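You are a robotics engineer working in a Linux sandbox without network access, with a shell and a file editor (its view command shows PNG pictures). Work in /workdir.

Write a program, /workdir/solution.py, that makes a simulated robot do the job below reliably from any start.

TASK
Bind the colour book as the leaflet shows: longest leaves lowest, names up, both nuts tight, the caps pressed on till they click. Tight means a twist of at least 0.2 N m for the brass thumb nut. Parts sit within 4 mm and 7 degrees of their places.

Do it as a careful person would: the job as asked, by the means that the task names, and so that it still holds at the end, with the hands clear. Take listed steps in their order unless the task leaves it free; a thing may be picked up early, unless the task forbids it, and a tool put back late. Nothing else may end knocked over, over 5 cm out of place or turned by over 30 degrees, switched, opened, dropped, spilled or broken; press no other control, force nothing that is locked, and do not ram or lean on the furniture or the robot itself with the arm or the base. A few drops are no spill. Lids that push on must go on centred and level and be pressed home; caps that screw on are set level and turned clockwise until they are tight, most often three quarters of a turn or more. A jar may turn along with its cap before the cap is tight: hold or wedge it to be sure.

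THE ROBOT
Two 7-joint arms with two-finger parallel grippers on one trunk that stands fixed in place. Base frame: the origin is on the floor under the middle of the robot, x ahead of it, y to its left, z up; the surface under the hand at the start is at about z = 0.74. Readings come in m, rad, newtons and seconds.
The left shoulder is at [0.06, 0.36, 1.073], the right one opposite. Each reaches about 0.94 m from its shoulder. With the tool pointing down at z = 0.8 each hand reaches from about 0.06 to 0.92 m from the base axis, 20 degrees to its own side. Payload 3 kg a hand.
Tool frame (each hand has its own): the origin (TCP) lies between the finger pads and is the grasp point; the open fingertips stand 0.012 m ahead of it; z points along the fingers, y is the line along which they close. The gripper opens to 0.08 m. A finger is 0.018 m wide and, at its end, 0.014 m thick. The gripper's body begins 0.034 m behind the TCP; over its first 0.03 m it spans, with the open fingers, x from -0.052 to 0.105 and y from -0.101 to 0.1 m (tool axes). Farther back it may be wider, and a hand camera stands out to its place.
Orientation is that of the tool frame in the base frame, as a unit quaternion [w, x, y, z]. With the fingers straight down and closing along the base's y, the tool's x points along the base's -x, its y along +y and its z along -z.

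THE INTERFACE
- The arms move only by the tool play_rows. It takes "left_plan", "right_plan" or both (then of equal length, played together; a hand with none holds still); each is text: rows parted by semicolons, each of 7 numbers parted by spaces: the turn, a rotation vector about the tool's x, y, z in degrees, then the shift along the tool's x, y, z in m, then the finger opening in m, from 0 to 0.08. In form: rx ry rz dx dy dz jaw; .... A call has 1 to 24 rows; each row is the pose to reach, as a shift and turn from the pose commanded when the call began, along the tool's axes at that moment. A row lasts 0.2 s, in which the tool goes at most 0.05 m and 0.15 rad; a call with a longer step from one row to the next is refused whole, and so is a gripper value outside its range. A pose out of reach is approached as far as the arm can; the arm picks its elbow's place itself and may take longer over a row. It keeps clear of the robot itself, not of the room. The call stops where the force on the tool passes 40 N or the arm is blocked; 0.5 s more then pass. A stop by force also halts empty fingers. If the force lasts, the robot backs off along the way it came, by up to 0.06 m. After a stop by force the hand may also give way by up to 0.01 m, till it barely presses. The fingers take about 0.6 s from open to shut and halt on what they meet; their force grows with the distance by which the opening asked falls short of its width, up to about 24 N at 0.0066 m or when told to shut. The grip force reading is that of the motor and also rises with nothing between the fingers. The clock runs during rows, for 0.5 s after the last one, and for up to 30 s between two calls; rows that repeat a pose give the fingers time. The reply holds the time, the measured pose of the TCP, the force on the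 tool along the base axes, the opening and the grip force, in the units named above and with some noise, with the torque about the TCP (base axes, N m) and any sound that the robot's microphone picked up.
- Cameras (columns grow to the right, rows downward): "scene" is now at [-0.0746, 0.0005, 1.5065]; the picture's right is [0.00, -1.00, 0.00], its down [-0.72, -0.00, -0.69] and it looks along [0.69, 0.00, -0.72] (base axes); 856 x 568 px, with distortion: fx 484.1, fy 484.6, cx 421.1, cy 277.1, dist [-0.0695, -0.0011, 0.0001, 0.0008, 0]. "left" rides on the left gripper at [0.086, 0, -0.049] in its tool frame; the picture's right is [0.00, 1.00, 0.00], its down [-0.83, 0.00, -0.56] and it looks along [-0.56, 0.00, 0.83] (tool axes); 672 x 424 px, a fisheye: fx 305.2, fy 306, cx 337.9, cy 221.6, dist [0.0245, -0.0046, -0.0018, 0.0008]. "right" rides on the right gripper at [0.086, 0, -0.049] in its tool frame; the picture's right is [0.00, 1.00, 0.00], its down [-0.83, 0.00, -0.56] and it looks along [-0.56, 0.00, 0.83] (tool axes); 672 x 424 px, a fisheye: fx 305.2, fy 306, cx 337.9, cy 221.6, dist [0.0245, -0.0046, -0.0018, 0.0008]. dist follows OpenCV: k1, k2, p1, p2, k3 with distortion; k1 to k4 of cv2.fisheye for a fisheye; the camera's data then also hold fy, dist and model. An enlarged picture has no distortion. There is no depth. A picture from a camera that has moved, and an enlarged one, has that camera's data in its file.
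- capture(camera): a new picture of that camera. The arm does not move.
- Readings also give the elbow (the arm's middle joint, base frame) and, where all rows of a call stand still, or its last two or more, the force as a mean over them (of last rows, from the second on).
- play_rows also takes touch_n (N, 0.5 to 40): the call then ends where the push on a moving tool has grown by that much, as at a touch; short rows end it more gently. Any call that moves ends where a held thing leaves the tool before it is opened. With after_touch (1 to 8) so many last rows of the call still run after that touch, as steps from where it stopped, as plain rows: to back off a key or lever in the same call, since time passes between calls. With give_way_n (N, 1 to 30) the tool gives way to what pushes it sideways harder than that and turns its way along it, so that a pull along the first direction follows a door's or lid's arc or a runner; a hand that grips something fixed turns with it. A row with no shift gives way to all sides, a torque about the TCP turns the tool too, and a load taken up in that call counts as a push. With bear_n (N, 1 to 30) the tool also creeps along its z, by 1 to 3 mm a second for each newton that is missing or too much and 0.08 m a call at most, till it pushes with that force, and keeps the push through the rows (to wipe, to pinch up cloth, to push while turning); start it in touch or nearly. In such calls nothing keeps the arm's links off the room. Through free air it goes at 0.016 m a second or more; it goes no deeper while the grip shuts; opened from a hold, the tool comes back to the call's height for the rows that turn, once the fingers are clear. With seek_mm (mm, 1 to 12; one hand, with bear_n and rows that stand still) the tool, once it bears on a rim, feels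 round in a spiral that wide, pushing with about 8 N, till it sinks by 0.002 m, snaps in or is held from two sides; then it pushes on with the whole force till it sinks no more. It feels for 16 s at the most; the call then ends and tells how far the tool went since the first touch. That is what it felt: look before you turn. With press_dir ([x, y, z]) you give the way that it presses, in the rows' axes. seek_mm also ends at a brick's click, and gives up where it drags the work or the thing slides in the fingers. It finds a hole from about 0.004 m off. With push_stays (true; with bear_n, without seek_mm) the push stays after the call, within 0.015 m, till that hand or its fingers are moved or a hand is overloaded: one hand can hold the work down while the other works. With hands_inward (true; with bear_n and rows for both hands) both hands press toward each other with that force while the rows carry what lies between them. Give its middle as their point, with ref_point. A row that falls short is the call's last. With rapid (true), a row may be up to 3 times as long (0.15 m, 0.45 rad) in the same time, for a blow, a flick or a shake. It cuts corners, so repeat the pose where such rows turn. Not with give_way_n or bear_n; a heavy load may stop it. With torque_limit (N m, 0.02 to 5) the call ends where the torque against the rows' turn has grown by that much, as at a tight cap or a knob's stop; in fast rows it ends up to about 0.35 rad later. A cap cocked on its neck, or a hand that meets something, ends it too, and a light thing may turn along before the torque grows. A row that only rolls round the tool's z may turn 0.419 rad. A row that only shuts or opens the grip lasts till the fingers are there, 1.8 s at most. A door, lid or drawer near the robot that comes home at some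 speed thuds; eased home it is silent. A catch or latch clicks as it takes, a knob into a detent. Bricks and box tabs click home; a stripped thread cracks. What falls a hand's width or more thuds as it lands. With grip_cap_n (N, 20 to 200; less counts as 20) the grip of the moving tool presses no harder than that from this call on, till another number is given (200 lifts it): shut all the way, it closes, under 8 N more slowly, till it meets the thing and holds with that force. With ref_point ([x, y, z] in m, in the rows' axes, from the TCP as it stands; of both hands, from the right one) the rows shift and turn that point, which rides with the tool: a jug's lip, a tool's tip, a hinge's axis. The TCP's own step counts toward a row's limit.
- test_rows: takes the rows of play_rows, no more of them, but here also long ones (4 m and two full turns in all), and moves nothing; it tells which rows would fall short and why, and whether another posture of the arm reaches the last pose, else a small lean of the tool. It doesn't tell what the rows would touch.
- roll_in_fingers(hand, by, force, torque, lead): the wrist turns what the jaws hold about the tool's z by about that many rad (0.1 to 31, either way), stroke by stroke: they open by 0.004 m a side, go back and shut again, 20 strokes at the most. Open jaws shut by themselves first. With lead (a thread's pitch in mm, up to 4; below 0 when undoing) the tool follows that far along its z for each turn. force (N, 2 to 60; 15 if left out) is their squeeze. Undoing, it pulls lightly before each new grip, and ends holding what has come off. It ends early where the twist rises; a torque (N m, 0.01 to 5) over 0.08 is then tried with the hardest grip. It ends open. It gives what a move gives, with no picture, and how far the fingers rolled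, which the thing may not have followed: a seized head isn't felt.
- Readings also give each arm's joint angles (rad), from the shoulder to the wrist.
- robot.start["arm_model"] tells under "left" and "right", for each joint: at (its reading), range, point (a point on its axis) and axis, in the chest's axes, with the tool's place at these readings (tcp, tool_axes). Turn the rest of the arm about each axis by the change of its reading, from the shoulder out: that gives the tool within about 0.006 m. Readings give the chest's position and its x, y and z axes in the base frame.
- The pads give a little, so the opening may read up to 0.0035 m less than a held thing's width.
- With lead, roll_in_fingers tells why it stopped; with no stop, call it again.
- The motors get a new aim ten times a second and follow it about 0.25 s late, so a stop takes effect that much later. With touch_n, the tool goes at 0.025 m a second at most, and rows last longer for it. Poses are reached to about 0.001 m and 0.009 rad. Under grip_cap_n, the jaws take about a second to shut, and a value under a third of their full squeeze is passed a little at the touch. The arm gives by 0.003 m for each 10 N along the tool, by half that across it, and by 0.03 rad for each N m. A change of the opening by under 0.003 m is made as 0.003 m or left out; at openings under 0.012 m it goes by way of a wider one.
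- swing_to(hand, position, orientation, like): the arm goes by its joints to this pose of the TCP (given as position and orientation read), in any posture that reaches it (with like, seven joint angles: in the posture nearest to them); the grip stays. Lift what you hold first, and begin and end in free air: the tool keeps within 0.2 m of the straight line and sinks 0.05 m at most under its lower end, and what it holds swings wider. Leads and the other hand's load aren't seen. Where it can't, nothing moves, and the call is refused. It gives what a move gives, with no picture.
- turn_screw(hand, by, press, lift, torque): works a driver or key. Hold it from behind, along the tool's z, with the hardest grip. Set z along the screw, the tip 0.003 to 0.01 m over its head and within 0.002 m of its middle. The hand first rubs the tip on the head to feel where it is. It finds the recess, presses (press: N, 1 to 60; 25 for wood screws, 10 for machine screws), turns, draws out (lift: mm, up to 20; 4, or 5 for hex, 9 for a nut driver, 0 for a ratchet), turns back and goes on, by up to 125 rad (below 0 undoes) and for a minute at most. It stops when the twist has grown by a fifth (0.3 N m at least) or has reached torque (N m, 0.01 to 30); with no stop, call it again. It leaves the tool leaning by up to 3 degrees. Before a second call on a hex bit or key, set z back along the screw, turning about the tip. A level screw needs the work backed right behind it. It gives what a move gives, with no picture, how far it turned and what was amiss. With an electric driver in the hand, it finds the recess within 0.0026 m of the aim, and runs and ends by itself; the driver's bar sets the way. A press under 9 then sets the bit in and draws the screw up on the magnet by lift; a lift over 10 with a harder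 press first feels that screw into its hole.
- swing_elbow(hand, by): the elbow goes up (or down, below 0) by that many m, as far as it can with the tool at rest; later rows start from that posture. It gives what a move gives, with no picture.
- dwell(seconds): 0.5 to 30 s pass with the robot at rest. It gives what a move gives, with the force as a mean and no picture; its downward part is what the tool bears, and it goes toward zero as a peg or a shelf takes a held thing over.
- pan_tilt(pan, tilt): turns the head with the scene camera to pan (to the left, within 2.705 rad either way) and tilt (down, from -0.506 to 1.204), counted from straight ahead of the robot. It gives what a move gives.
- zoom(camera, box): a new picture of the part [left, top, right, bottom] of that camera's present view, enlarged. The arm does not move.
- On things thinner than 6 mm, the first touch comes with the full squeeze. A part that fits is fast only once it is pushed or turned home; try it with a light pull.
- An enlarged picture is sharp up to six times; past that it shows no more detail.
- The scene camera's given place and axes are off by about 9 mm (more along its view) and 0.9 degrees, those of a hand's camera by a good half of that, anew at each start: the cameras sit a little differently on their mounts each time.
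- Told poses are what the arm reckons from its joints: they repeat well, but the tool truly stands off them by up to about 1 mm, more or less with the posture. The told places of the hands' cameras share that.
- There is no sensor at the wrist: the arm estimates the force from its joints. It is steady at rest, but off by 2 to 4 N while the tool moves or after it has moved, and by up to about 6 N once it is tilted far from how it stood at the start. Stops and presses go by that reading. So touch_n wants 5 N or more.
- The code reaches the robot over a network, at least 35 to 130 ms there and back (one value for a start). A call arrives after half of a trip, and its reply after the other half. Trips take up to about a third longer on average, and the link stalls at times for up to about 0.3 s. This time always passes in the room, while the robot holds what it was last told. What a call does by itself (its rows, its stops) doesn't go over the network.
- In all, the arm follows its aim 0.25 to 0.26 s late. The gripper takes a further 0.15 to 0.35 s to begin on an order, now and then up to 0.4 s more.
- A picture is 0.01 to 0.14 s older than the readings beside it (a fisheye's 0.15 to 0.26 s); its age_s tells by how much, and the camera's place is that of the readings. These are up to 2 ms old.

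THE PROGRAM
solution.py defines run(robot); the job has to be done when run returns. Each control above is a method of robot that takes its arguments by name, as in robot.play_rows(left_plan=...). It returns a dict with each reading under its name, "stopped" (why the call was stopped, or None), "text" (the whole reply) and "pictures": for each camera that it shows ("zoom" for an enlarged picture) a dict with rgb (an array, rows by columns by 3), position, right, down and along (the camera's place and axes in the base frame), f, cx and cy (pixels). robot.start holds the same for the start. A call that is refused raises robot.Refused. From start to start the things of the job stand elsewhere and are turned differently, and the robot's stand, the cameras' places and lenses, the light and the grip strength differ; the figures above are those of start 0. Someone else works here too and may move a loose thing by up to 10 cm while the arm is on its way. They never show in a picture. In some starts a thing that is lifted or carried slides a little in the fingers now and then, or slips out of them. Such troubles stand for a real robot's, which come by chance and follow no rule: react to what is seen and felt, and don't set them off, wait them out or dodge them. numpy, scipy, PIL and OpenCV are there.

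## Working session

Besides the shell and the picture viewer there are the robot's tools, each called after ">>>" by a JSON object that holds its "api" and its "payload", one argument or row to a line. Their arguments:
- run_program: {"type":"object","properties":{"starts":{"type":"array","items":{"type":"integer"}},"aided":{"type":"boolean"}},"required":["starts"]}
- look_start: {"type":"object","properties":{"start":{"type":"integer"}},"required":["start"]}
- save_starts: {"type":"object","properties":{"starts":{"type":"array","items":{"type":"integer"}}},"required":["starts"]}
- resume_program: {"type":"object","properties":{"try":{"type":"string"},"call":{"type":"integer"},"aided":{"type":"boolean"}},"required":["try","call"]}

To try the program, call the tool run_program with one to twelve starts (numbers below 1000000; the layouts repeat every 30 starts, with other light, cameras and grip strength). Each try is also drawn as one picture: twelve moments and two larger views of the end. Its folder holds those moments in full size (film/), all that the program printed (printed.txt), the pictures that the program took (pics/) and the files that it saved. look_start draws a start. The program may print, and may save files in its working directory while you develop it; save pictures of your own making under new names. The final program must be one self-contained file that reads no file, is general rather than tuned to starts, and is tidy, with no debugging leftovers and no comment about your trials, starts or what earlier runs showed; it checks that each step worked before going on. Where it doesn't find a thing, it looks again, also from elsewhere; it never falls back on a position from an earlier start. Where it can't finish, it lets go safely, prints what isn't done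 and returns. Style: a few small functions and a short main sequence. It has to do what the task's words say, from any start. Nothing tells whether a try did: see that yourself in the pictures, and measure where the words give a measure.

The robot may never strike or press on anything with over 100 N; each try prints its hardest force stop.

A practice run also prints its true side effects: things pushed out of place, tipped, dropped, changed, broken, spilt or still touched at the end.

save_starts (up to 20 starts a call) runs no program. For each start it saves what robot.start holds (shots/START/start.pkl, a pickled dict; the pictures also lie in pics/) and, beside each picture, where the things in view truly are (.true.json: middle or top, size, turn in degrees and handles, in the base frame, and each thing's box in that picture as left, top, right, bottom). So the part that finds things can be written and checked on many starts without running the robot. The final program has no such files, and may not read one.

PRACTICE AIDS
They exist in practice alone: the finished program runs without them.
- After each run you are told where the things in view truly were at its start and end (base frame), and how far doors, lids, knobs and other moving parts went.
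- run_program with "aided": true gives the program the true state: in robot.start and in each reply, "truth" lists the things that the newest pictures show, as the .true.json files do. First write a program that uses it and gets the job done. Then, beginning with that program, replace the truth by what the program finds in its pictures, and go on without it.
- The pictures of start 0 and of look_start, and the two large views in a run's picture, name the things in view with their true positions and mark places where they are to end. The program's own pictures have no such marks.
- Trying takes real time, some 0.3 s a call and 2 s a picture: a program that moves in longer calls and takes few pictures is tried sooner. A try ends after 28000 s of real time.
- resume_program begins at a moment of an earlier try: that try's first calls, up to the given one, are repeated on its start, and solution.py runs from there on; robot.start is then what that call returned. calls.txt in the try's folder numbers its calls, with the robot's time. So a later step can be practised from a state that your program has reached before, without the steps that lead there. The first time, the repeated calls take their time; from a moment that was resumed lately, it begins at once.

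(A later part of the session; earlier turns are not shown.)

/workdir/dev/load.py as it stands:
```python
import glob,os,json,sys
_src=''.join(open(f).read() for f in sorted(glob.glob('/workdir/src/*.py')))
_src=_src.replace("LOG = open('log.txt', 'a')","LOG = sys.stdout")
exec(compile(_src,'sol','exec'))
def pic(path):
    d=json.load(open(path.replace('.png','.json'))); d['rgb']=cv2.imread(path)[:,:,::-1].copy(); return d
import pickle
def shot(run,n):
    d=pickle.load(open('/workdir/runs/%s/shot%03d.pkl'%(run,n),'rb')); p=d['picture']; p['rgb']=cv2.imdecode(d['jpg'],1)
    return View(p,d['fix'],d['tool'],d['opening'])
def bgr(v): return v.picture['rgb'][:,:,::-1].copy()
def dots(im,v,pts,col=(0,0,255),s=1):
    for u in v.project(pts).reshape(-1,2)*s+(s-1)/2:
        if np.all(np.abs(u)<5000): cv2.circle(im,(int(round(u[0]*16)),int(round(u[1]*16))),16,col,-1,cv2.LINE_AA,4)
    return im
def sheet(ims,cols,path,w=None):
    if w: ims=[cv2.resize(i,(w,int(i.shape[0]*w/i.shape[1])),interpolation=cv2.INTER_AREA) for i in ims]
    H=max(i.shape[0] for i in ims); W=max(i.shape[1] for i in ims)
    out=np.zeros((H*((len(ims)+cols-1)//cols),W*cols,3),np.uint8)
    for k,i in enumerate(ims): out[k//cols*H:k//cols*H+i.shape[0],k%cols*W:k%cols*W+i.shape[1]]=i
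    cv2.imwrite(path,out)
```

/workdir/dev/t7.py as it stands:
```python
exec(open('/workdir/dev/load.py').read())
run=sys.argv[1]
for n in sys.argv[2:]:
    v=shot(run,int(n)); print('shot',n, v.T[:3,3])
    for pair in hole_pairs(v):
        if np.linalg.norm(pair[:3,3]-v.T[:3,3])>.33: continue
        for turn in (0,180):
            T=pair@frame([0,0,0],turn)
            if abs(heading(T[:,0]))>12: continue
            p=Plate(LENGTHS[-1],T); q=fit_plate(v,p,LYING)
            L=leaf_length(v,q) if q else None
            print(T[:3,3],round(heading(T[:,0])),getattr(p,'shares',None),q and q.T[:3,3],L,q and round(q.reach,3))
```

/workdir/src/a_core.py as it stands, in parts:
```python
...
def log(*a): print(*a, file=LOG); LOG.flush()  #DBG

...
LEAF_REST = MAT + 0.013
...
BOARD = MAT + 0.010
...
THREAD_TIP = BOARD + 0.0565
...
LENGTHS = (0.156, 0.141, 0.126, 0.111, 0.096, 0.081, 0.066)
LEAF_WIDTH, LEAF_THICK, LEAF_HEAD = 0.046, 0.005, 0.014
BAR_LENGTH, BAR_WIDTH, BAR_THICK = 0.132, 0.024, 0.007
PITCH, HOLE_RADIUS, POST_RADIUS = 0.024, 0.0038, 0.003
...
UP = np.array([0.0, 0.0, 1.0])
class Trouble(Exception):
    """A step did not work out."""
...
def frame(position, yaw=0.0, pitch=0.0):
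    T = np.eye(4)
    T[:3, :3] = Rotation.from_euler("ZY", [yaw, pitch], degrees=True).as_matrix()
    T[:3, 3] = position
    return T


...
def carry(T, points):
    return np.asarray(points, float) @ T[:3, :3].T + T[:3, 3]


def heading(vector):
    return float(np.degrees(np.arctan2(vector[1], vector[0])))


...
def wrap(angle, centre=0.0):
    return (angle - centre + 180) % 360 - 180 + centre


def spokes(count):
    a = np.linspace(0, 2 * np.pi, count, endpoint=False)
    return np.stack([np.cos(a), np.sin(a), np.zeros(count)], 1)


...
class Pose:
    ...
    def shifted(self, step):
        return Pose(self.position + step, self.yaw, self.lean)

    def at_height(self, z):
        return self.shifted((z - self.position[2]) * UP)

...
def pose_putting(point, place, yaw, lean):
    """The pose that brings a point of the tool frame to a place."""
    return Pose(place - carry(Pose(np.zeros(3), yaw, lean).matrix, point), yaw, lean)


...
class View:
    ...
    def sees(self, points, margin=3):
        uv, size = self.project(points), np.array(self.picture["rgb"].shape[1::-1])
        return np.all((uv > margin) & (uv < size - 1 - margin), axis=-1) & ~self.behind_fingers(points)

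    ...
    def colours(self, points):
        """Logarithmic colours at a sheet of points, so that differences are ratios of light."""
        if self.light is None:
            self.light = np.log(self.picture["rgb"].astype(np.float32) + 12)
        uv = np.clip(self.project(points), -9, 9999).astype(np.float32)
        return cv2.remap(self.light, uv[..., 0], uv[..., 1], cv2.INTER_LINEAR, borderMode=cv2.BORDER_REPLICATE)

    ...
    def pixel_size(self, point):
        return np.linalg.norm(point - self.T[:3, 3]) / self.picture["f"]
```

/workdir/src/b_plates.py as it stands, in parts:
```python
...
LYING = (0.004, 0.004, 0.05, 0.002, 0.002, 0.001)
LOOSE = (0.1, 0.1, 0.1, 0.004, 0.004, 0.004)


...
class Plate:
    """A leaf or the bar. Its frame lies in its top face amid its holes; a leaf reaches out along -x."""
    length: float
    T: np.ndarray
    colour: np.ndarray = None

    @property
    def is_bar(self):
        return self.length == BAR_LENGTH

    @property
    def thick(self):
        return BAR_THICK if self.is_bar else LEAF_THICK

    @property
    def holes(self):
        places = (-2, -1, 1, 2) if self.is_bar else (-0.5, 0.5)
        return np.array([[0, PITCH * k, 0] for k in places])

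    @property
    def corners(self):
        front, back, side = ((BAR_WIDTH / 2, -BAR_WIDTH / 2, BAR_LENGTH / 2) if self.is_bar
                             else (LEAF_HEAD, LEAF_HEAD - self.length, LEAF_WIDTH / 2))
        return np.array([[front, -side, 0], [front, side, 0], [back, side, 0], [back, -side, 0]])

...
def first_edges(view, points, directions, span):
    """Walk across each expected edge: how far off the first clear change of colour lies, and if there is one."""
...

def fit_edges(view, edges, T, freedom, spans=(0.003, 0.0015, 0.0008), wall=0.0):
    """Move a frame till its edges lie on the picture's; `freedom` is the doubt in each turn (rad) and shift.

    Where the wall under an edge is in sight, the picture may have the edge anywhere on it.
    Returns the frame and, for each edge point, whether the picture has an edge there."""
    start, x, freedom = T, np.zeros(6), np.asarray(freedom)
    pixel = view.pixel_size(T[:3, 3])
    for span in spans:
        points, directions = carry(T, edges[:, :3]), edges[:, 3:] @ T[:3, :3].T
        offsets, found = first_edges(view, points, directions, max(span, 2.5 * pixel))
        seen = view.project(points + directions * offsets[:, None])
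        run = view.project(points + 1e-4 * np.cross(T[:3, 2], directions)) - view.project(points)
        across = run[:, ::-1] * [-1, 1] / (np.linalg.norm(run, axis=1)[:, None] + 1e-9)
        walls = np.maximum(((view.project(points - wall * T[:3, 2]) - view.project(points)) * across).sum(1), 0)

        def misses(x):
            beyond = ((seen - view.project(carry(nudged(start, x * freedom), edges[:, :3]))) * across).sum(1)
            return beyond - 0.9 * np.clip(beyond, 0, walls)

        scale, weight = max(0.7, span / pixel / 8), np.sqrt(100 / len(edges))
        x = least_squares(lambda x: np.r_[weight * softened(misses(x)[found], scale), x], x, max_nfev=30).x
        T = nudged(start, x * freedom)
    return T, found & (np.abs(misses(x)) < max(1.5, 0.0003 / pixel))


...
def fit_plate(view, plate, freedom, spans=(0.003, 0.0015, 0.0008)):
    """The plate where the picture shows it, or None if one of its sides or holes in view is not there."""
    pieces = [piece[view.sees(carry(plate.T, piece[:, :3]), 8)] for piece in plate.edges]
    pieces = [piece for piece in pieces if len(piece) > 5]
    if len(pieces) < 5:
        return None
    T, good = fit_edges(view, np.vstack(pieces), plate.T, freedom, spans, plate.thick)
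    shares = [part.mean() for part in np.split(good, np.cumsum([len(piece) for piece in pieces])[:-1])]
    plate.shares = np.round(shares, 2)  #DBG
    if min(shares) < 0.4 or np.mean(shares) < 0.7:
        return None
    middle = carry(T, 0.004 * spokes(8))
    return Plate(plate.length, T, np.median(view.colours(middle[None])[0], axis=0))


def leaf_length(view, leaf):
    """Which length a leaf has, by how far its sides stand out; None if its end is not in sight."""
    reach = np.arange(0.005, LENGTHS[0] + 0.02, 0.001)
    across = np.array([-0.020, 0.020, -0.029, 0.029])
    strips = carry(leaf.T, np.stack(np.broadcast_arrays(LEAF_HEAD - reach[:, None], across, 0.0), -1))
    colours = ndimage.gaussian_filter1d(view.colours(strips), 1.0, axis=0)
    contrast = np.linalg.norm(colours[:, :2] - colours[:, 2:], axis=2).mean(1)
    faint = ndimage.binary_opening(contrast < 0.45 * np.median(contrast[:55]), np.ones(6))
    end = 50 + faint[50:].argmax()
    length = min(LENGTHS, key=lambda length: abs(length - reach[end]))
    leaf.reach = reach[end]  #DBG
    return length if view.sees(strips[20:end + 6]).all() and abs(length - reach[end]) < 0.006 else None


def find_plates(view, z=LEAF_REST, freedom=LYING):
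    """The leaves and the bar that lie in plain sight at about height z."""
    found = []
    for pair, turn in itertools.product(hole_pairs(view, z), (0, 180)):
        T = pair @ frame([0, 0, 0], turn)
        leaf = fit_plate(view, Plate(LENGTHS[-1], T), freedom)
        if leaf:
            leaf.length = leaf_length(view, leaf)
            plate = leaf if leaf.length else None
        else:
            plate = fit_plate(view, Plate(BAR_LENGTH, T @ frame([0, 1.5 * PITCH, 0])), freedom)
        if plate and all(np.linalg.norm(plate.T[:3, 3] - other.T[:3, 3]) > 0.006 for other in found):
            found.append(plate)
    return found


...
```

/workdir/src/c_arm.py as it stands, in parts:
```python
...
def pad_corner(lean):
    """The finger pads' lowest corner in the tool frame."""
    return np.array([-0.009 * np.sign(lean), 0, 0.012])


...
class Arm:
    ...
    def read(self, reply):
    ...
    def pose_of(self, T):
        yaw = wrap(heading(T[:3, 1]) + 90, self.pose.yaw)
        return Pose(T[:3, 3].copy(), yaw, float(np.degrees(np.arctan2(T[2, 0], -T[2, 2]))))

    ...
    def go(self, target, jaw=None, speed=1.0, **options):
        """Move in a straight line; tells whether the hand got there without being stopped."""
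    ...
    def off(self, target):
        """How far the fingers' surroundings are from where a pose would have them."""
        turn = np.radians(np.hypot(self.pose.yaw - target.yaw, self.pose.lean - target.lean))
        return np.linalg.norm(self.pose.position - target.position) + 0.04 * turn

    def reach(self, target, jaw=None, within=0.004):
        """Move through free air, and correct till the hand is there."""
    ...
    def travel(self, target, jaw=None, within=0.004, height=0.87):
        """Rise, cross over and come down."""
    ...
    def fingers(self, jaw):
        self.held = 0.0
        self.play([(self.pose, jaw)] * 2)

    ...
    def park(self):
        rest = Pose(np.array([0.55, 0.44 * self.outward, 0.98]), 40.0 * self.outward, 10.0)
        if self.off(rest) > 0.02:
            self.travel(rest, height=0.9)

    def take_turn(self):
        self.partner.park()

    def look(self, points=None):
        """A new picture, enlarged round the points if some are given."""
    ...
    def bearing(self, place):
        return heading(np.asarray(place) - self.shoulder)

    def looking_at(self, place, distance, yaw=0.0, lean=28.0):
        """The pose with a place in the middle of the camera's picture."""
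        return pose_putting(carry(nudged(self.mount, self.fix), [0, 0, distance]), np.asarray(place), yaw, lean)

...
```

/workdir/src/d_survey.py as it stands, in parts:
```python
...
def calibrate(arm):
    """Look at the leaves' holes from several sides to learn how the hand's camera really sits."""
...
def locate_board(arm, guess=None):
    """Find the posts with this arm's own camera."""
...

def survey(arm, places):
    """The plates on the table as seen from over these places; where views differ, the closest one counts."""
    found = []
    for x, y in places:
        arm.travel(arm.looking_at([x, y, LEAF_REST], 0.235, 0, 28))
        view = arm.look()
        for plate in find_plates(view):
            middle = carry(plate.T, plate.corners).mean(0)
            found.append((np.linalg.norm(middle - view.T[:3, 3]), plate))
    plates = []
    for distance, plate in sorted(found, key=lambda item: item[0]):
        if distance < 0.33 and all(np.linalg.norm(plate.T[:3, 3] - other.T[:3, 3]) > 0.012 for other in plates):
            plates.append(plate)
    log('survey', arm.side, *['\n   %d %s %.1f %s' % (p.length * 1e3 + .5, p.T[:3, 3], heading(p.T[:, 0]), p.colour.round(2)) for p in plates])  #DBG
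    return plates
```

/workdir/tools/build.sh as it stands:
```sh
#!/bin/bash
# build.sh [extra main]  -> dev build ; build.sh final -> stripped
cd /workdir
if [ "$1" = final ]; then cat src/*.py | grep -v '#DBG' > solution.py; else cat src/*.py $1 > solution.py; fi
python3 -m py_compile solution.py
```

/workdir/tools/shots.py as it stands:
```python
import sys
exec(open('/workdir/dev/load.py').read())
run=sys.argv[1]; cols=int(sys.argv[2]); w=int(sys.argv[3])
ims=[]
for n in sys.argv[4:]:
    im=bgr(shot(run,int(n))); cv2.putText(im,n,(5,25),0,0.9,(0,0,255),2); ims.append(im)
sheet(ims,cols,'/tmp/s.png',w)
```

View /tmp/s.png

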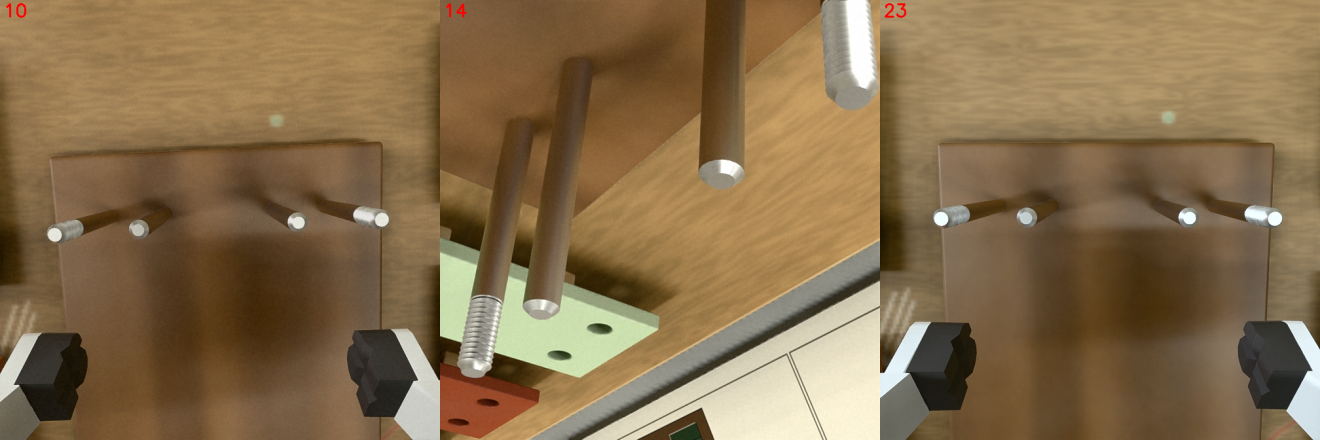

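```bash
cd /workdir && python3 - <<'E'
s=open('src/b_plates.py').read()
s=s.replace("if min(shares) < 0.4 or np.mean(shares) < 0.7:","if min(shares) < 0.5 or np.mean(shares) < 0.8:")
s=s.replace('''    @property
    def edges(self):''','''    @property
    def middle(self):
        return carry(self.T, self.corners.mean(0))

    @property
    def redness(self):
        return self.colour[0] - self.colour[1]

    @property
    def edges(self):''')
s=s.replace("np.median(view.colours(middle[None])[0], axis=0))","np.median(view.colours(middle[None])[0], axis=0) - view.white())")
s=s.replace('''    middle = carry(T, 0.004 * spokes(8))
''','''    middle = carry(T, 0.004 * spokes(8))
''')
open('src/b_plates.py','w').write(s)
E
python3 - <<'E'
exec(open('/workdir/dev/load.py').read())
# white reference on the fingers
import glob
for st in range(0,20,1):
    out=[]
    for side in ('left','right'):
        p=pickle.load(open(f'shots/{st}/start.pkl','rb'))['pictures'][side]
        im=np.log(p['rgb'].astype(float)+12)
        a=np.median(im[408:420,100:140].reshape(-1,3),0); b=np.median(im[408:420,540:570].reshape(-1,3),0)
        out+= [a[0]-a[1],b[0]-b[1],a[1],b[1]]
    print(st,np.round(out,2))
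E
```

```text
0 [-0.02 -0.03  4.71  4.76  0.02  0.02  4.79  4.74]
1 [0.02 0.02 4.7  4.74 0.05 0.03 4.61 4.54]
2 [0.06 0.06 4.94 4.93 0.   0.   5.   4.97]
3 [0.14 0.14 4.84 4.74 0.08 0.08 5.01 4.95]
4 [-0.02 -0.02  4.66  4.74  0.03  0.03  4.76  4.67]
5 [0.05 0.04 4.91 4.9  0.03 0.02 5.18 5.17]
6 [0.02 0.02 5.08 5.04 0.01 0.01 4.89 4.84]
7 [-0.01 -0.02  4.95  4.97  0.04  0.03  5.01  5.04]
8 [0.05 0.04 4.84 4.91 0.05 0.04 4.86 4.84]
9 [ 0.01 -0.01  4.85  4.98  0.02  0.03  4.82  4.81]
10 [0.06 0.04 4.66 4.67 0.04 0.02 4.94 4.88]
11 [0.03 0.03 4.71 4.74 0.01 0.02 4.66 4.52]
12 [0.06 0.02 4.79 4.81 0.03 0.03 4.92 4.93]
13 [0.08 0.08 4.77 4.73 0.08 0.07 4.65 4.54]
14 [0.1  0.1  4.91 5.   0.02 0.02 4.96 4.9 ]
15 [ 0.02  0.01  4.77  4.86 -0.01 -0.01  5.08  5.08]
16 [0.   0.01 4.89 4.83 0.06 0.05 4.94 4.83]
17 [ 0.01 -0.01  4.87  4.98 -0.02  0.01  4.83  4.48]
18 [0.03 0.03 4.73 4.63 0.06 0.15 4.84 4.96]
19 [0.04 0.03 4.91 4.96 0.04 0.04 4.85 4.88]
```

```bash
cd /workdir && python3 - <<'E'
s=open('src/b_plates.py').read()
s=s.replace('''    @property
    def redness(self):
        return self.colour[0] - self.colour[1]

''','')
s=s.replace("    colour: np.ndarray = None\n","    redness: float = 0.0\n")
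a=s.index("    middle = carry(T, 0.004 * spokes(8))"); b=s.index("def leaf_length")
s=s[:a]+'''    return Plate(plate.length, T, plate.redness)


def redness_of(view, leaf):
    """Red against green in a leaf, less that of the ground beside it, which takes the camera's cast out."""
    x = np.linspace(LEAF_HEAD - leaf.length + 0.025, -0.008, 15)[:, None]
    colours = view.colours(carry(leaf.T, np.stack(np.broadcast_arrays(x, [-0.01, 0.01, -0.036, 0.036], 0.0), -1)))
    redness = colours[..., 0] - colours[..., 1]
    return float(np.median(redness[:, :2]) - np.median(redness[:, 2:]))


'''+s[b:]
s=s.replace('''        if leaf:
            leaf.length = leaf_length(view, leaf)
            plate = leaf if leaf.length else None
        else:
            plate = fit_plate(view, Plate(BAR_LENGTH, T @ frame([0, 1.5 * PITCH, 0])), freedom)
''','''        if leaf:
            leaf.length = leaf_length(view, leaf)
            plate = leaf.length and Plate(leaf.length, leaf.T, redness_of(view, leaf))
        else:
            plate = fit_plate(view, Plate(BAR_LENGTH, T @ frame([0, 1.5 * PITCH, 0.002])), freedom)
''')
open('src/b_plates.py','w').write(s)

s=open('src/d_survey.py').read()
a=s.index('def survey(')
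s=s[:a]+'''def survey(arm, places):
    """The plates that lie about as seen from over these places; where views differ, the closest one counts."""
    found = []
    for x, y in places:
        arm.travel(arm.looking_at([x, y, LEAF_REST], 0.25), jaw=0.08)
        view = arm.look()
        found += [(np.linalg.norm(plate.middle - view.T[:3, 3]), plate) for plate in find_plates(view)]
    plates = distinct([plate for distance, plate in sorted(found, key=lambda item: item[0]) if distance < 0.35])
    log('survey', arm.side, *['\\n   %d %s %.1f %.2f' % (p.length * 1e3 + .5, p.T[:3, 3], heading(p.T[:, 0]), p.redness) for p in plates])  #DBG
    return plates


def distinct(plates):
    kept = []
    for plate in plates:
        if all(np.linalg.norm(plate.middle - other.middle) > 0.02 for other in kept):
            kept.append(plate)
    return kept


def take_stock(arms):
    """Find the board, the bar and the leaves; these as (green, red) pairs, the longest first."""
    plates = []
    for back, sides in ((0.10, (0.15, 0.29)), (0.17, (0.05, 0.22, 0.38)), (0.02, (0.12, 0.25, 0.38))):
        for arm in arms:
            arm.take_turn()
            if arm.board is None:
                calibrate(arm)
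                locate_board(arm, arm.partner.board)
            x, y = arm.board[:2, 3]
            plates = distinct(survey(arm, [(x - back, y + arm.outward * side) for side in sides]) + plates)
        pairs = [sorted((p for p in plates if p.length == length), key=lambda p: p.redness) for length in LENGTHS]
        if all(len(pair) == 2 for pair in pairs):
            return pairs
    raise Trouble("not all of the leaves are to be seen")
'''
open('src/d_survey.py','w').write(s)
E
cat > src/e_stack.py <<'E'


# ---------------------------------------------------------------- stacking the leaves and the bar

PAD_DEPTH = 0.003
CLEAR = THREAD_TIP + 0.009


def outline_in_view(plate, near):
    """Points that frame a plate's holes and its sides up to `near`, the point where it is gripped."""
    corners = plate.corners * [1, 1.25, 1] + np.outer([1, 1, 0, 0], [0.006, 0, 0])
    corners[:, 0] = np.maximum(corners[:, 0], near[0] - 0.012)
    return carry(plate.T, corners)


@dataclass
class Grip:
    """Where the pads' lowest corner takes a plate (in its frame), and the hand's yaw from the plate's, and lean."""
    point: np.ndarray
    turn: float
    lean: float

    def on(self, plate, arm):
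        yaw = wrap(heading(plate.T[:, 0]) + self.turn, arm.bearing(plate.middle) + 135 * arm.outward)
        return pose_putting(pad_corner(self.lean), carry(plate.T, self.point), yaw, self.lean)


def leaf_grip(leaf):
    back = min(leaf.length / 2 - LEAF_HEAD, 0.045) + 0.005
    return Grip(np.array([-back, 0, -LEAF_THICK - PAD_DEPTH]), 0.0, 25.0)


def pick_plate(arm, plate, grip):
    """Take a plate from where it is thought to lie; gives its frame in the tool's, or None if it is not there."""
    width = BAR_WIDTH if plate.is_bar else LEAF_WIDTH
    arm.travel(grip.on(plate, arm).shifted(0.025 * UP), jaw=width + 0.016, height=CLEAR + 0.015)
    plate = fit_plate(arm.look(outline_in_view(plate, grip.point)), plate, LYING, (0.004, 0.002, 0.001, 0.0006))
    if plate is None:
        return None
    log('pick', plate.length, plate.T[:3, 3], heading(plate.T[:, 0]))  #DBG
    arm.reach(grip.on(plate, arm).shifted(0.008 * UP))
    if not arm.go(grip.on(plate, arm), touch_n=10) or not arm.grip(width):
        arm.fingers(width + 0.016)
        return None
    held = np.linalg.inv(arm.T) @ plate.T
    middle = carry(held, grip.point * [1, 1, 0])
    held[1, 3] -= middle[1]
    return held


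def pose_for(arm, held, place):
    """The pose that brings a held plate's frame onto another."""
    attitude = arm.pose_of(place @ np.linalg.inv(held))
    return pose_putting(held[:3, 3], place[:3, 3], attitude.yaw, attitude.lean)


def thread_on(arm, plate, grip, held, seat):
    """Bring a held plate's holes over the posts, slide it down them and let it go just over its seat."""
    over = seat @ frame((CLEAR + plate.thick - seat[2, 3]) * UP)
    arm.travel(pose_for(arm, held, over), height=pose_for(arm, held, over).position[2])
    for _ in range(3):
        guess = Plate(plate.length, arm.T @ held)
        seen = fit_plate(arm.look(outline_in_view(guess, grip.point)), guess, LOOSE, (0.005, 0.003, 0.0015, 0.0006))
        log('   in hand', seen and (seen.T[:3, 3] - guess.T[:3, 3]) * 1e3, seen and Rotation.from_matrix(guess.T[:3, :3].T @ seen.T[:3, :3]).as_rotvec(degrees=True), guess.shares)  #DBG
        if seen is None:
            raise Trouble("a plate sits askew in the fingers")
        held = np.linalg.inv(arm.T) @ seen.T
        if arm.off(pose_for(arm, held, over)) < 0.002:
            break
        arm.reach(pose_for(arm, held, over))
    arm.go(pose_for(arm, held, over).shifted(-0.006 * UP), speed=0.1)
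    if not arm.go(pose_for(arm, held, over).shifted(-0.015 * UP), speed=0.1, touch_n=8):
        raise Trouble("a plate does not go over the posts")
    arm.look(outline_in_view(guess, grip.point))  #DBG
    arm.go(pose_for(arm, held, seat).shifted((PAD_DEPTH + 0.001) * UP), speed=0.2, touch_n=10)
    arm.fingers(arm.width + 0.008)


def is_seated(arm, plate, grip, seat):
    guess = Plate(plate.length, seat)
    seen = fit_plate(arm.look(outline_in_view(guess, grip.point)), guess, LOOSE)
    log('   seated', seen and (seen.T[:3, 3] - guess.T[:3, 3]) * 1e3, seen and Rotation.from_matrix(guess.T[:3, :3].T @ seen.T[:3, :3]).as_rotvec(degrees=True), guess.shares)  #DBG
    return seen is not None


def lay_leaf(arm, leaf, level, side):
    arm.take_turn()
    grip = leaf_grip(leaf)
    held = pick_plate(arm, leaf, grip)
    if held is None:
        raise Trouble("leaf not there")
    seat = arm.board @ frame([0, side * 1.5 * PITCH, (level + 1) * LEAF_THICK])
    seat[2, 3] = BOARD + (level + 1) * LEAF_THICK
    thread_on(arm, leaf, grip, held, seat)
    arm.reach(arm.pose.at_height(CLEAR + 0.02))
    is_seated(arm, leaf, grip, seat)
E
cat > dev/m2.py <<'E'


def run(robot):
    left, right = Arm(robot, 'left'), Arm(robot, 'right')
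    left.partner, right.partner = right, left
    pairs = take_stock((left, right))
    arm = right
    for level, pair in enumerate(pairs):
        jobs = [(left if leaf.middle[1] > left.board[1, 3] else right, leaf, side) for leaf, side in zip(pair, (1, -1))]
        for arm, leaf, side in sorted(jobs, key=lambda job: job[0] is not arm):
            log('LEAF', level, side, arm.side)
            lay_leaf(arm, leaf, level, side)
    pickle.dump(dict(lf=left.fix, rf=right.fix, lb=left.board, rb=right.board), open('state.pkl', 'wb'))
    arm.park()
E
tools/build.sh dev/m2.py
```

```text
(no output)
```

>>> {"api": "run_program", "payload": {
  "starts": [0,2]
}}

```text
start 0: the program crashed; ended at 110 s after 65 calls; force stops 0; side effects: book orange0 is still touched; picture: runs/011_start0/film.png
truly, at the start (base frame, m): clay shade leaf middle [0.796, 0.372, 0.759], turned -90.0 degrees; sage shade leaf middle [0.653, 0.372, 0.759], turned -90.0 degrees; pine shade leaf middle [0.781, 0.298, 0.759], turned -90.0 degrees; mist shade leaf middle [0.638, 0.298, 0.759], turned -90.0 degrees; peach shade leaf middle [0.819, 0.224, 0.759], turned -90.0 degrees; brick shade leaf middle [0.676, 0.224, 0.759], turned -90.0 degrees; moss shade leaf middle [0.804, 0.15, 0.759], turned -90.0 degrees; amber shade leaf middle [0.661, 0.15, 0.759], turned -90.0 degrees; willow shade leaf middle [0.818, -0.11, 0.759], turned -90.0 degrees; ivy shade leaf middle [0.675, -0.11, 0.759], turned -90.0 degrees; rust shade leaf middle [0.781, -0.184, 0.759], turned -90.0 degrees; shell shade leaf middle [0.638, -0.184, 0.759], turned -90.0 degrees; fern shade leaf middle [0.796, -0.258, 0.759], turned -90.0 degrees; apricot shade leaf middle [0.653, -0.258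, 0.759], turned -90.0 degrees; clamp bar middle [0.588, 0.02, 0.76], turned -90.0 degrees; brass thumb nut middle [0.747, -0.371, 0.756], turned 157.0 degrees
truly, at the end (base frame, m): clay shade leaf middle [0.796, 0.372, 0.759], turned -90.0 degrees; sage shade leaf middle [0.653, 0.372, 0.759], turned -90.0 degrees; pine shade leaf middle [0.781, 0.298, 0.759], turned -90.0 degrees; mist shade leaf middle [0.638, 0.298, 0.759], turned -90.0 degrees; peach shade leaf middle [0.819, 0.224, 0.759], turned -90.0 degrees; brick shade leaf middle [0.676, 0.224, 0.759], turned -90.0 degrees; moss shade leaf middle [0.804, 0.15, 0.759], turned -90.0 degrees; amber shade leaf middle [0.661, 0.15, 0.759], turned -90.0 degrees; willow shade leaf middle [0.818, -0.11, 0.759], turned -90.0 degrees; ivy shade leaf middle [0.675, -0.11, 0.759], turned -90.0 degrees; rust shade leaf middle [0.718, -0.015, 0.83], turned -90.0 degrees; shell shade leaf middle [0.638, -0.184, 0.759], turned -90.0 degrees; fern shade leaf middle [0.796, -0.258, 0.759], turned -90.0 degrees; apricot shade leaf middle [0.653, -0.258, 0.759], turned -90.0 degrees; clamp bar middle [0.588, 0.02, 0.76], turned -90.0 degrees; brass thumb nut middle [0.747, -0.371, 0.756], turned 157.0 degrees
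Traceback (most recent call last):
  File "solution.py", line 757, in run
    lay_leaf(arm, leaf, level, side)
    ~~~~~~~~^^^^^^^^^^^^^^^^^^^^^^^^
  File "solution.py", line 743, in lay_leaf
    thread_on(arm, leaf, grip, held, seat)
    ~~~~~~~~~^^^^^^^^^^^^^^^^^^^^^^^^^^^^^
  File "solution.py", line 715, in thread_on
    raise Trouble("a plate sits askew in the fingers")
<run_path>.Trouble: a plate sits askew in the fingers

start 2: the program crashed; ended at 109 s after 64 calls; force stops 0; side effects: book orange0 is still touched; picture: runs/011_start2/film.png
truly, at the start (base frame, m): clay shade leaf middle [0.846, 0.422, 0.759], turned -90.0 degrees; sage shade leaf middle [0.703, 0.422, 0.759], turned -90.0 degrees; pine shade leaf middle [0.831, 0.348, 0.759], turned -90.0 degrees; mist shade leaf middle [0.688, 0.348, 0.759], turned -90.0 degrees; peach shade leaf middle [0.869, 0.274, 0.759], turned -90.0 degrees; brick shade leaf middle [0.726, 0.274, 0.759], turned -90.0 degrees; moss shade leaf middle [0.854, 0.2, 0.759], turned -90.0 degrees; amber shade leaf middle [0.711, 0.2, 0.759], turned -90.0 degrees; willow shade leaf middle [0.868, -0.06, 0.759], turned -90.0 degrees; ivy shade leaf middle [0.725, -0.06, 0.759], turned -90.0 degrees; rust shade leaf middle [0.831, -0.134, 0.759], turned -90.0 degrees; shell shade leaf middle [0.688, -0.134, 0.759], turned -90.0 degrees; fern shade leaf middle [0.846, -0.208, 0.759], turned -90.0 degrees; apricot shade leaf middle [0.703, -0.208, 0.759], turned -90.0 degrees; clamp bar middle [0.638, 0.07, 0.76], turned -90.0 degrees; brass thumb nut middle [0.86, -0.339, 0.751], turned 54.0 degrees
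truly, at the end (base frame, m): clay shade leaf middle [0.846, 0.422, 0.759], turned -90.0 degrees; sage shade leaf middle [0.703, 0.422, 0.759], turned -90.0 degrees; pine shade leaf middle [0.831, 0.348, 0.759], turned -90.0 degrees; mist shade leaf middle [0.688, 0.348, 0.759], turned -90.0 degrees; peach shade leaf middle [0.869, 0.274, 0.759], turned -90.0 degrees; brick shade leaf middle [0.726, 0.274, 0.759], turned -90.0 degrees; moss shade leaf middle [0.854, 0.2, 0.759], turned -90.0 degrees; amber shade leaf middle [0.711, 0.2, 0.759], turned -90.0 degrees; willow shade leaf middle [0.868, -0.06, 0.759], turned -90.0 degrees; ivy shade leaf middle [0.725, -0.06, 0.759], turned -90.0 degrees; rust shade leaf middle [0.768, 0.034, 0.829], turned -90.0 degrees; shell shade leaf middle [0.688, -0.134, 0.759], turned -90.0 degrees; fern shade leaf middle [0.846, -0.208, 0.759], turned -90.0 degrees; apricot shade leaf middle [0.703, -0.208, 0.759], turned -90.0 degrees; clamp bar middle [0.638, 0.07, 0.76], turned -90.0 degrees; brass thumb nut middle [0.86, -0.339, 0.751], turned 54.0 degrees
Traceback (most recent call last):
  File "solution.py", line 757, in run
    lay_leaf(arm, leaf, level, side)
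    ~~~~~~~~^^^^^^^^^^^^^^^^^^^^^^^^
  File "solution.py", line 743, in lay_leaf
    thread_on(arm, leaf, grip, held, seat)
    ~~~~~~~~~^^^^^^^^^^^^^^^^^^^^^^^^^^^^^
  File "solution.py", line 715, in thread_on
    raise Trouble("a plate sits askew in the fingers")
<run_path>.Trouble: a plate sits askew in the fingers
```

```bash
cd /workdir && tail -32 runs/011_start0/log.txt | cut -c1-200; ls runs/011_start0/shot*| tail -1; ls runs/011_start2/shot*| tail -1; python3 tools/shots.py 011_start0 2 500 24 25
```

```text
  shot 19
    r 9 err [ 0.2 -0.4 -0.4] -0.2 -0.1 at [ 0.7066 -0.1519  0.8591] -80 32 f [-0.6  0.3 -0.7] w 0.0799 j [ 0.6  0.8 -0.3  1.5 -0.4  1.  -1.1] 78.6   
  shot 20
calib 66 [-0.3177  0.2396  0.2241] [ 0.0757  2.7913  8.0821 -0.6443] 0.26606616719709564
    r 14 err [-0.3 -0.2 -0.2] -0.1 -0.2 at [0.7438 0.0209 0.8698] 0 28 f [-0.7  0.8  0.4] w 0.0799 j [ 0.5  0.8  0.1  1.5 -0.6  0.5 -2.1] 84.1   
    r 4 err [-0.2  0.2  0.4] 0.5 0.2 at [0.7439 0.0213 0.8433] 1 28 f [-1.2 -0.3 -0.4] w 0.0799 j [ 0.5  0.9  0.   1.5 -0.7  0.4 -2.1] 85.5   
  shot 21
fit_board [0.7822 0.0219 0.7606] 0.08 98 0.85
    r 6 err [0.1 0.6 0.1] -0.0 -0.2 at [0.744  0.0219 0.9342] 0 28 f [-1.1  0.8 -0.4] w 0.0799 j [ 0.4  0.7  0.1  1.5 -0.6  0.6 -2.2] 87.5   
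    r 7 err [-0.8  0.6 -1.5] -0.1 0.2 at [ 0.6613 -0.1252  0.9326] 0 28 f [-0.9  1.1 -0.8] w 0.0799 j [ 0.3  0.3  0.   2.1 -0.7  0.3 -2.2] 89.5   
  shot 22
    r 7 err [-0.2 -0.6  0.2] 0.0 -0.1 at [ 0.6619 -0.2664  0.9343] 0 28 f [-0.6  1.3  0.2] w 0.0799 j [ 0.   0.3  0.1  2.3 -0.6  0.1 -2.5] 94.6   
  shot 23
survey right 
   141 [ 0.7325 -0.1069  0.7613] 0.2 -0.64 
   96 [ 0.6878 -0.2554  0.7615] 0.2 0.08 
   126 [ 0.8459 -0.2556  0.7615] -0.2 -0.54 
   156 [ 0.8453 -0.181   0.7613] -0.5 0.44 
   66 [ 0.6575 -0.1812  0.7618] -0.1 -0.15 
   81 [ 0.8454 -0.107   0.7616] 0.2 -0.33
LEAF 0 -1 right
    r 8 err [ 0.5 -0.2  0.4] -0.1 0.1 at [ 0.7989 -0.1808  0.8399] -1 25 f [-0.9  1.   0.5] w 0.0619 j [ 0.2  0.8  0.1  1.6 -0.5  0.3 -2.5] 98.9   
    r 5 err [ 0.2 -0.  -0.6] -0.1 0.1 at [ 0.7986 -0.1806  0.7924] -1 25 f [-0.6  1.   0.7] w 0.0619 j [ 0.2  0.9  0.1  1.6 -0.5  0.3 -2.5] 100.5   
  shot 24
pick 0.156 [ 0.8454 -0.1825  0.7597] 0.05643762765749281
    r 4 err [-0.4  0.6  0.4] -0.2 0.1 at [ 0.7981 -0.1819  0.7748] 0 25 f [-0.1  0.6 -0.1] w 0.0619 j [ 0.2  0.9  0.   1.6 -0.5  0.2 -2.5] 102.0   
    r 4 err [-0.2 -0.1 -0.5] 0.3 -0.4 at [ 0.7983 -0.1826  0.7659] 0 25 f [-0.5  1.3 -0.4] w 0.0619 j [ 0.2  1.   0.1  1.5 -0.5  0.2 -2.5] 103.7 {'touch_n': 10}  
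    r 2 err [0.  0.1 0.2] 0.0 0.0 at [ 0.7983 -0.1825  0.7661] 0 25 f [-0.4  1.3 -0.4] w 0.0454 j [ 0.2  1.   0.1  1.5 -0.5  0.2 -2.5] 105.5   
    r 5 err [ 0.4 -0.7 -0.2] 0.0 0.0 at [ 0.7987 -0.1832  0.8357] 0 25 f [-0.9  1.3 -0.7] w 0.0454 j [ 0.1  0.8  0.1  1.6 -0.5  0.3 -2.5] 107.2   
    r 8 err [0.3 0.4 0.6] -0.0 0.3 at [ 0.7354 -0.0137  0.8365] 0 25 f [-2.5  0.4 -0.3] w 0.0454 j [ 0.5  0.8  0.   1.6 -0.5  0.4 -2.2] 109.4   
  shot 25
   in hand None None [1.   0.96 1.   0.41 0.69]
runs/011_start0/shot025.pkl
runs/011_start2/shot025.pkl
```

View /tmp/s.png

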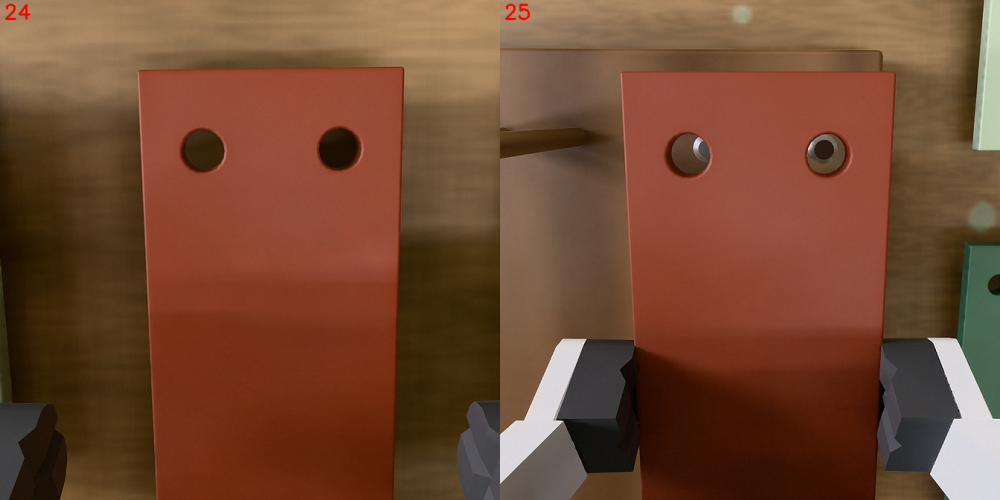

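```bash
cd /workdir && cat > dev/t8.py <<'E'
exec(open('/workdir/dev/load.py').read())
ims=[]
for run,n,pos in (('011_start0',25,[0.7822,-0.014,.8295]),('011_start2',25,[0.832,0.034,.8295]),('011_start0',24,[0.8454,-0.1825,0.7607])):
    v=shot(run,n); p=Plate(.156,frame(pos))
    pieces = [piece[v.sees(carry(p.T, piece[:, :3]), 8)] for piece in p.edges]
    E=np.vstack(pieces)
    T,good=fit_edges(v,E,p.T,LOOSE,(0.005,0.003,0.0015,0.0006),0.005)
    print(T[:3,3],Rotation.from_matrix(T[:3,:3]).as_rotvec(degrees=True))
    P,D=carry(T,E[:,:3]),E[:,3:]@T[:3,:3].T
    o,f=first_edges(v,P,D,0.001)
    k=0
    for pc in pieces: print(np.round(o[k:k+len(pc)]*1e3,1)[::2]); k+=len(pc)
    im=cv2.resize(bgr(v),None,fx=1.5,fy=1.5); dots(im,v,P,(0,255,0),1.5); dots(im,v,(P+D*o[:,None])[f],(255,0,0),1.5); ims.append(im[80:480,150:900])
sheet(ims,1,'/tmp/s.png')
E
python3 dev/t8.py
```

```text
[ 0.782  -0.0133  0.8308] [ 2.1576 -0.1156  0.3562]
[ 0.   0.1  0.  -0.  -0.  -0.  -0.   0.   0.   0.1 -0.  -0.1]
[ 0.   0.  -0.  -0.  -0.  -0.  -0.  -0.  -0.  -0.  -0.   0.3  0.3]
[ 0.2 -0.  -0.  -0.  -0.  -0.  -0.  -0.   0.  -0.  -0.  -0. ]
[-0.3 -0.3 -0.3  0.  -0.4 -0.3 -0.3 -0.2 -0.1 -0.1 -0.5 -0.5 -0.5 -0.1 -0.  -0.3]
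[-0.3 -0.5 -0.6 -0.6 -0.7 -0.6 -0.4 -0.1  0.1  0.2 -0.1  0.  -0.  -0.1  0.3  0.3]
[0.8314 0.0346 0.83  ] [-2.0143 -0.1605  0.0713]
[-0.1 -0.1 -0.1 -0.  -0.   0.   0.1  0.1  0.2  0.2  0.2  0.1]
[-0.   0.4 -0.  -0.  -0.  -0.  -0.  -0.  -0.  -0.  -0.   0.5  0.5]
[ 0.3 -0.  -0.   0.   0.   0.  -0.   0.   0.  -0.  -0.  -0. ]
[-0.4 -0.3 -0.2 -0.  -0.   0.  -0.   0.   0.  -0.1 -0.2 -0.2 -0.3 -0.4 -0.4 -0.5]
[-0.4 -0.4 -0.4 -0.3 -0.4 -0.4 -0.3 -0.1 -0.  -0.   0.  -0.3 -0.4 -0.1  0.1  0.1]
[ 0.8454 -0.1823  0.7596] [-1.7487  0.1451  0.052 ]
[ 0.3 -0.1 -0.1 -0.  -0.5  0.   0.1  0.1  0.1 -0.6  0.   0. ]
[-0. -0. -0. -0. -0. -0. -0. -0. -0. -0. -0. -0. -0. -0.  0.  0. -0. -0. -0.  0.]
[ 0.3  0.3  0.3  0.  -0.   0.  -0.  -0.  -0.  -0.  -0.  -0.   0.  -0.  -0.  -0.  -0.  -0.  -0.  -0.  -0. ]
[-0.3 -0.2 -0.1 -0.  -0.  -0.  -0.1 -0.   0.  -0.1 -0.2 -0.6 -0.7 -0.3 -0.2 -0.1]
[-0.3 -0.4 -0.4 -0.4 -0.5 -0.5 -0.4 -0.2 -0.1 -0.  -0.4 -0.3 -0.3  0.1  0.1 -0.1]
```

View /tmp/s.png

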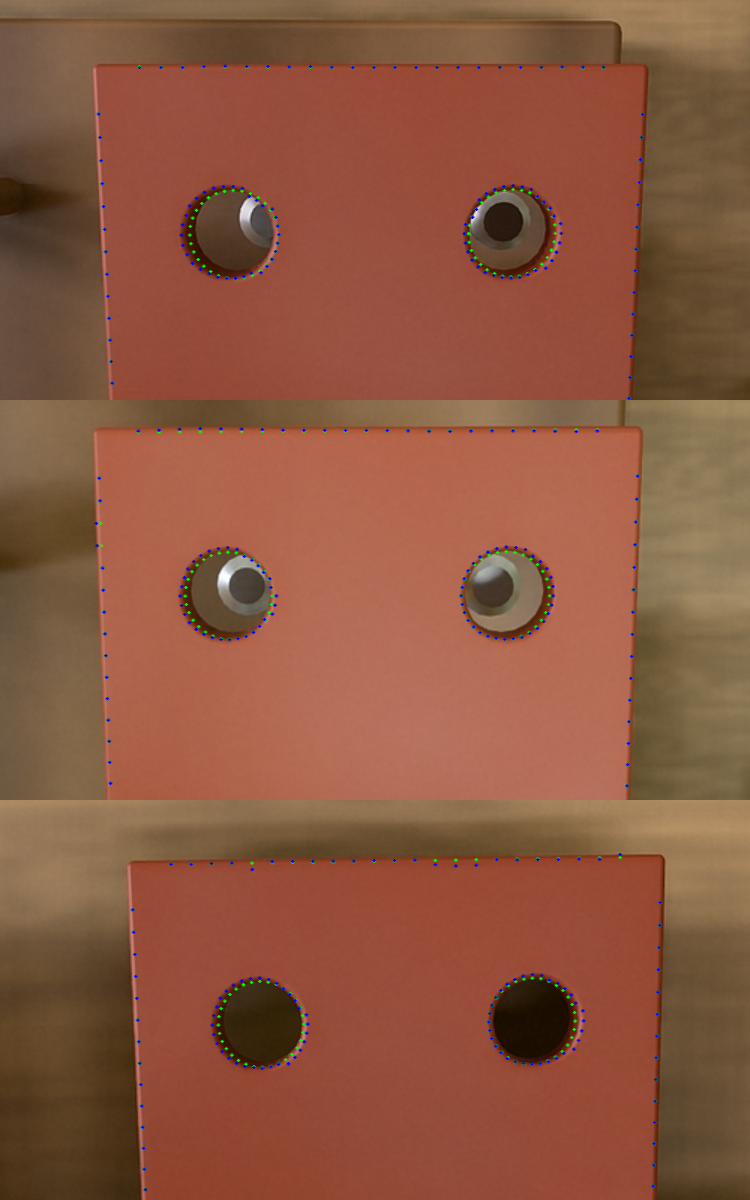

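```bash
cd /workdir && python3 - <<'E'
s=open('src/b_plates.py').read()
s=s.replace('''    pixel = view.pixel_size(T[:3, 3])
    for span in spans:''','''    pixel = view.pixel_size(T[:3, 3])
    grain = max(pixel, 0.0004)
    for span in spans:''')
s=s.replace("            return beyond - 0.9 * np.clip(beyond, 0, walls)","            return (beyond - 0.9 * np.clip(beyond, 0, walls)) * pixel / grain")
s=s.replace("scale, weight = max(0.7, span / pixel / 8), np.sqrt(100 / len(edges))","scale, weight = max(0.7, span / grain / 8), np.sqrt(100 / len(edges))")
s=s.replace("return T, found & (np.abs(misses(x)) < max(1.5, 0.0003 / pixel))","return T, found & (np.abs(misses(x)) < 1.5)")
s=s.replace("LOOSE = (0.1, 0.1, 0.1, 0.004, 0.004, 0.004)","LOOSE = (0.1, 0.1, 0.1, 0.004, 0.004, 0.004)\nHELD = (0.01, 0.05, 0.02, 0.004, 0.002, 0.003)")
s=s.replace("spans=(0.003, 0.0015, 0.0008)","spans=(0.003, 0.0015, 0.001)")
open('src/b_plates.py','w').write(s)
s=open('src/e_stack.py').read()
s=s.replace("guess, LOOSE, (0.005, 0.003, 0.0015, 0.0006))","guess, HELD, (0.005, 0.003, 0.0015, 0.001))")
s=s.replace("(0.004, 0.002, 0.001, 0.0006)","(0.004, 0.002, 0.001)")
s=s.replace("guess, LOOSE)","guess, HELD)")
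open('src/e_stack.py','w').write(s)
E
sed -i 's/LOOSE,(0.005,0.003,0.0015,0.0006)/HELD,(0.005,0.003,0.0015,0.001)/; s/    for pc in pieces: print.*/    print(good.mean())/' dev/t8.py; python3 dev/t8.py; python3 dev/t7.py 010_start2 12 | head -8; tools/build.sh dev/m2.py
```

```text
[ 0.782  -0.0131  0.8308] [0.0555 0.0851 0.3207]
0.9632352941176471
[0.8315 0.0345 0.8301] [-0.1151  0.3426  0.0774]
0.9926470588235294
[ 0.8454 -0.1825  0.7597] [-0.0357  0.1518  0.1109]
0.9761904761904762
shot 12 [0.778  0.3603 0.9966]
[0.708  0.3493 0.762 ] 0 [1. 1. 1. 1. 1.] [0.7067 0.3492 0.7614] 0.066 0.066
[0.737  0.4223 0.762 ] 0 [1. 1. 1. 1. 1.] [0.7368 0.4231 0.7613] None 0.095
[0.894  0.2763 0.762 ] 0 [1. 1. 1. 1. 1.] [0.8943 0.2758 0.7615] 0.081 0.081
[0.894  0.2033 0.762 ] 0 [1. 1. 1. 1. 1.] [0.8941 0.2023 0.7616] 0.111 0.11
[0.752  0.2023 0.762 ] 0 [1.   0.97 1.   1.   1.  ] [0.752  0.2018 0.7615] None 0.101
[0.894  0.4228 0.762 ] 0 [1. 1. 1. 1. 1.] [0.8946 0.4232 0.7608] 0.126 0.126
[0.782  0.2763 0.762 ] 0 [1. 1. 1. 1. 1.] [0.7818 0.2754 0.7611] None 0.14
```

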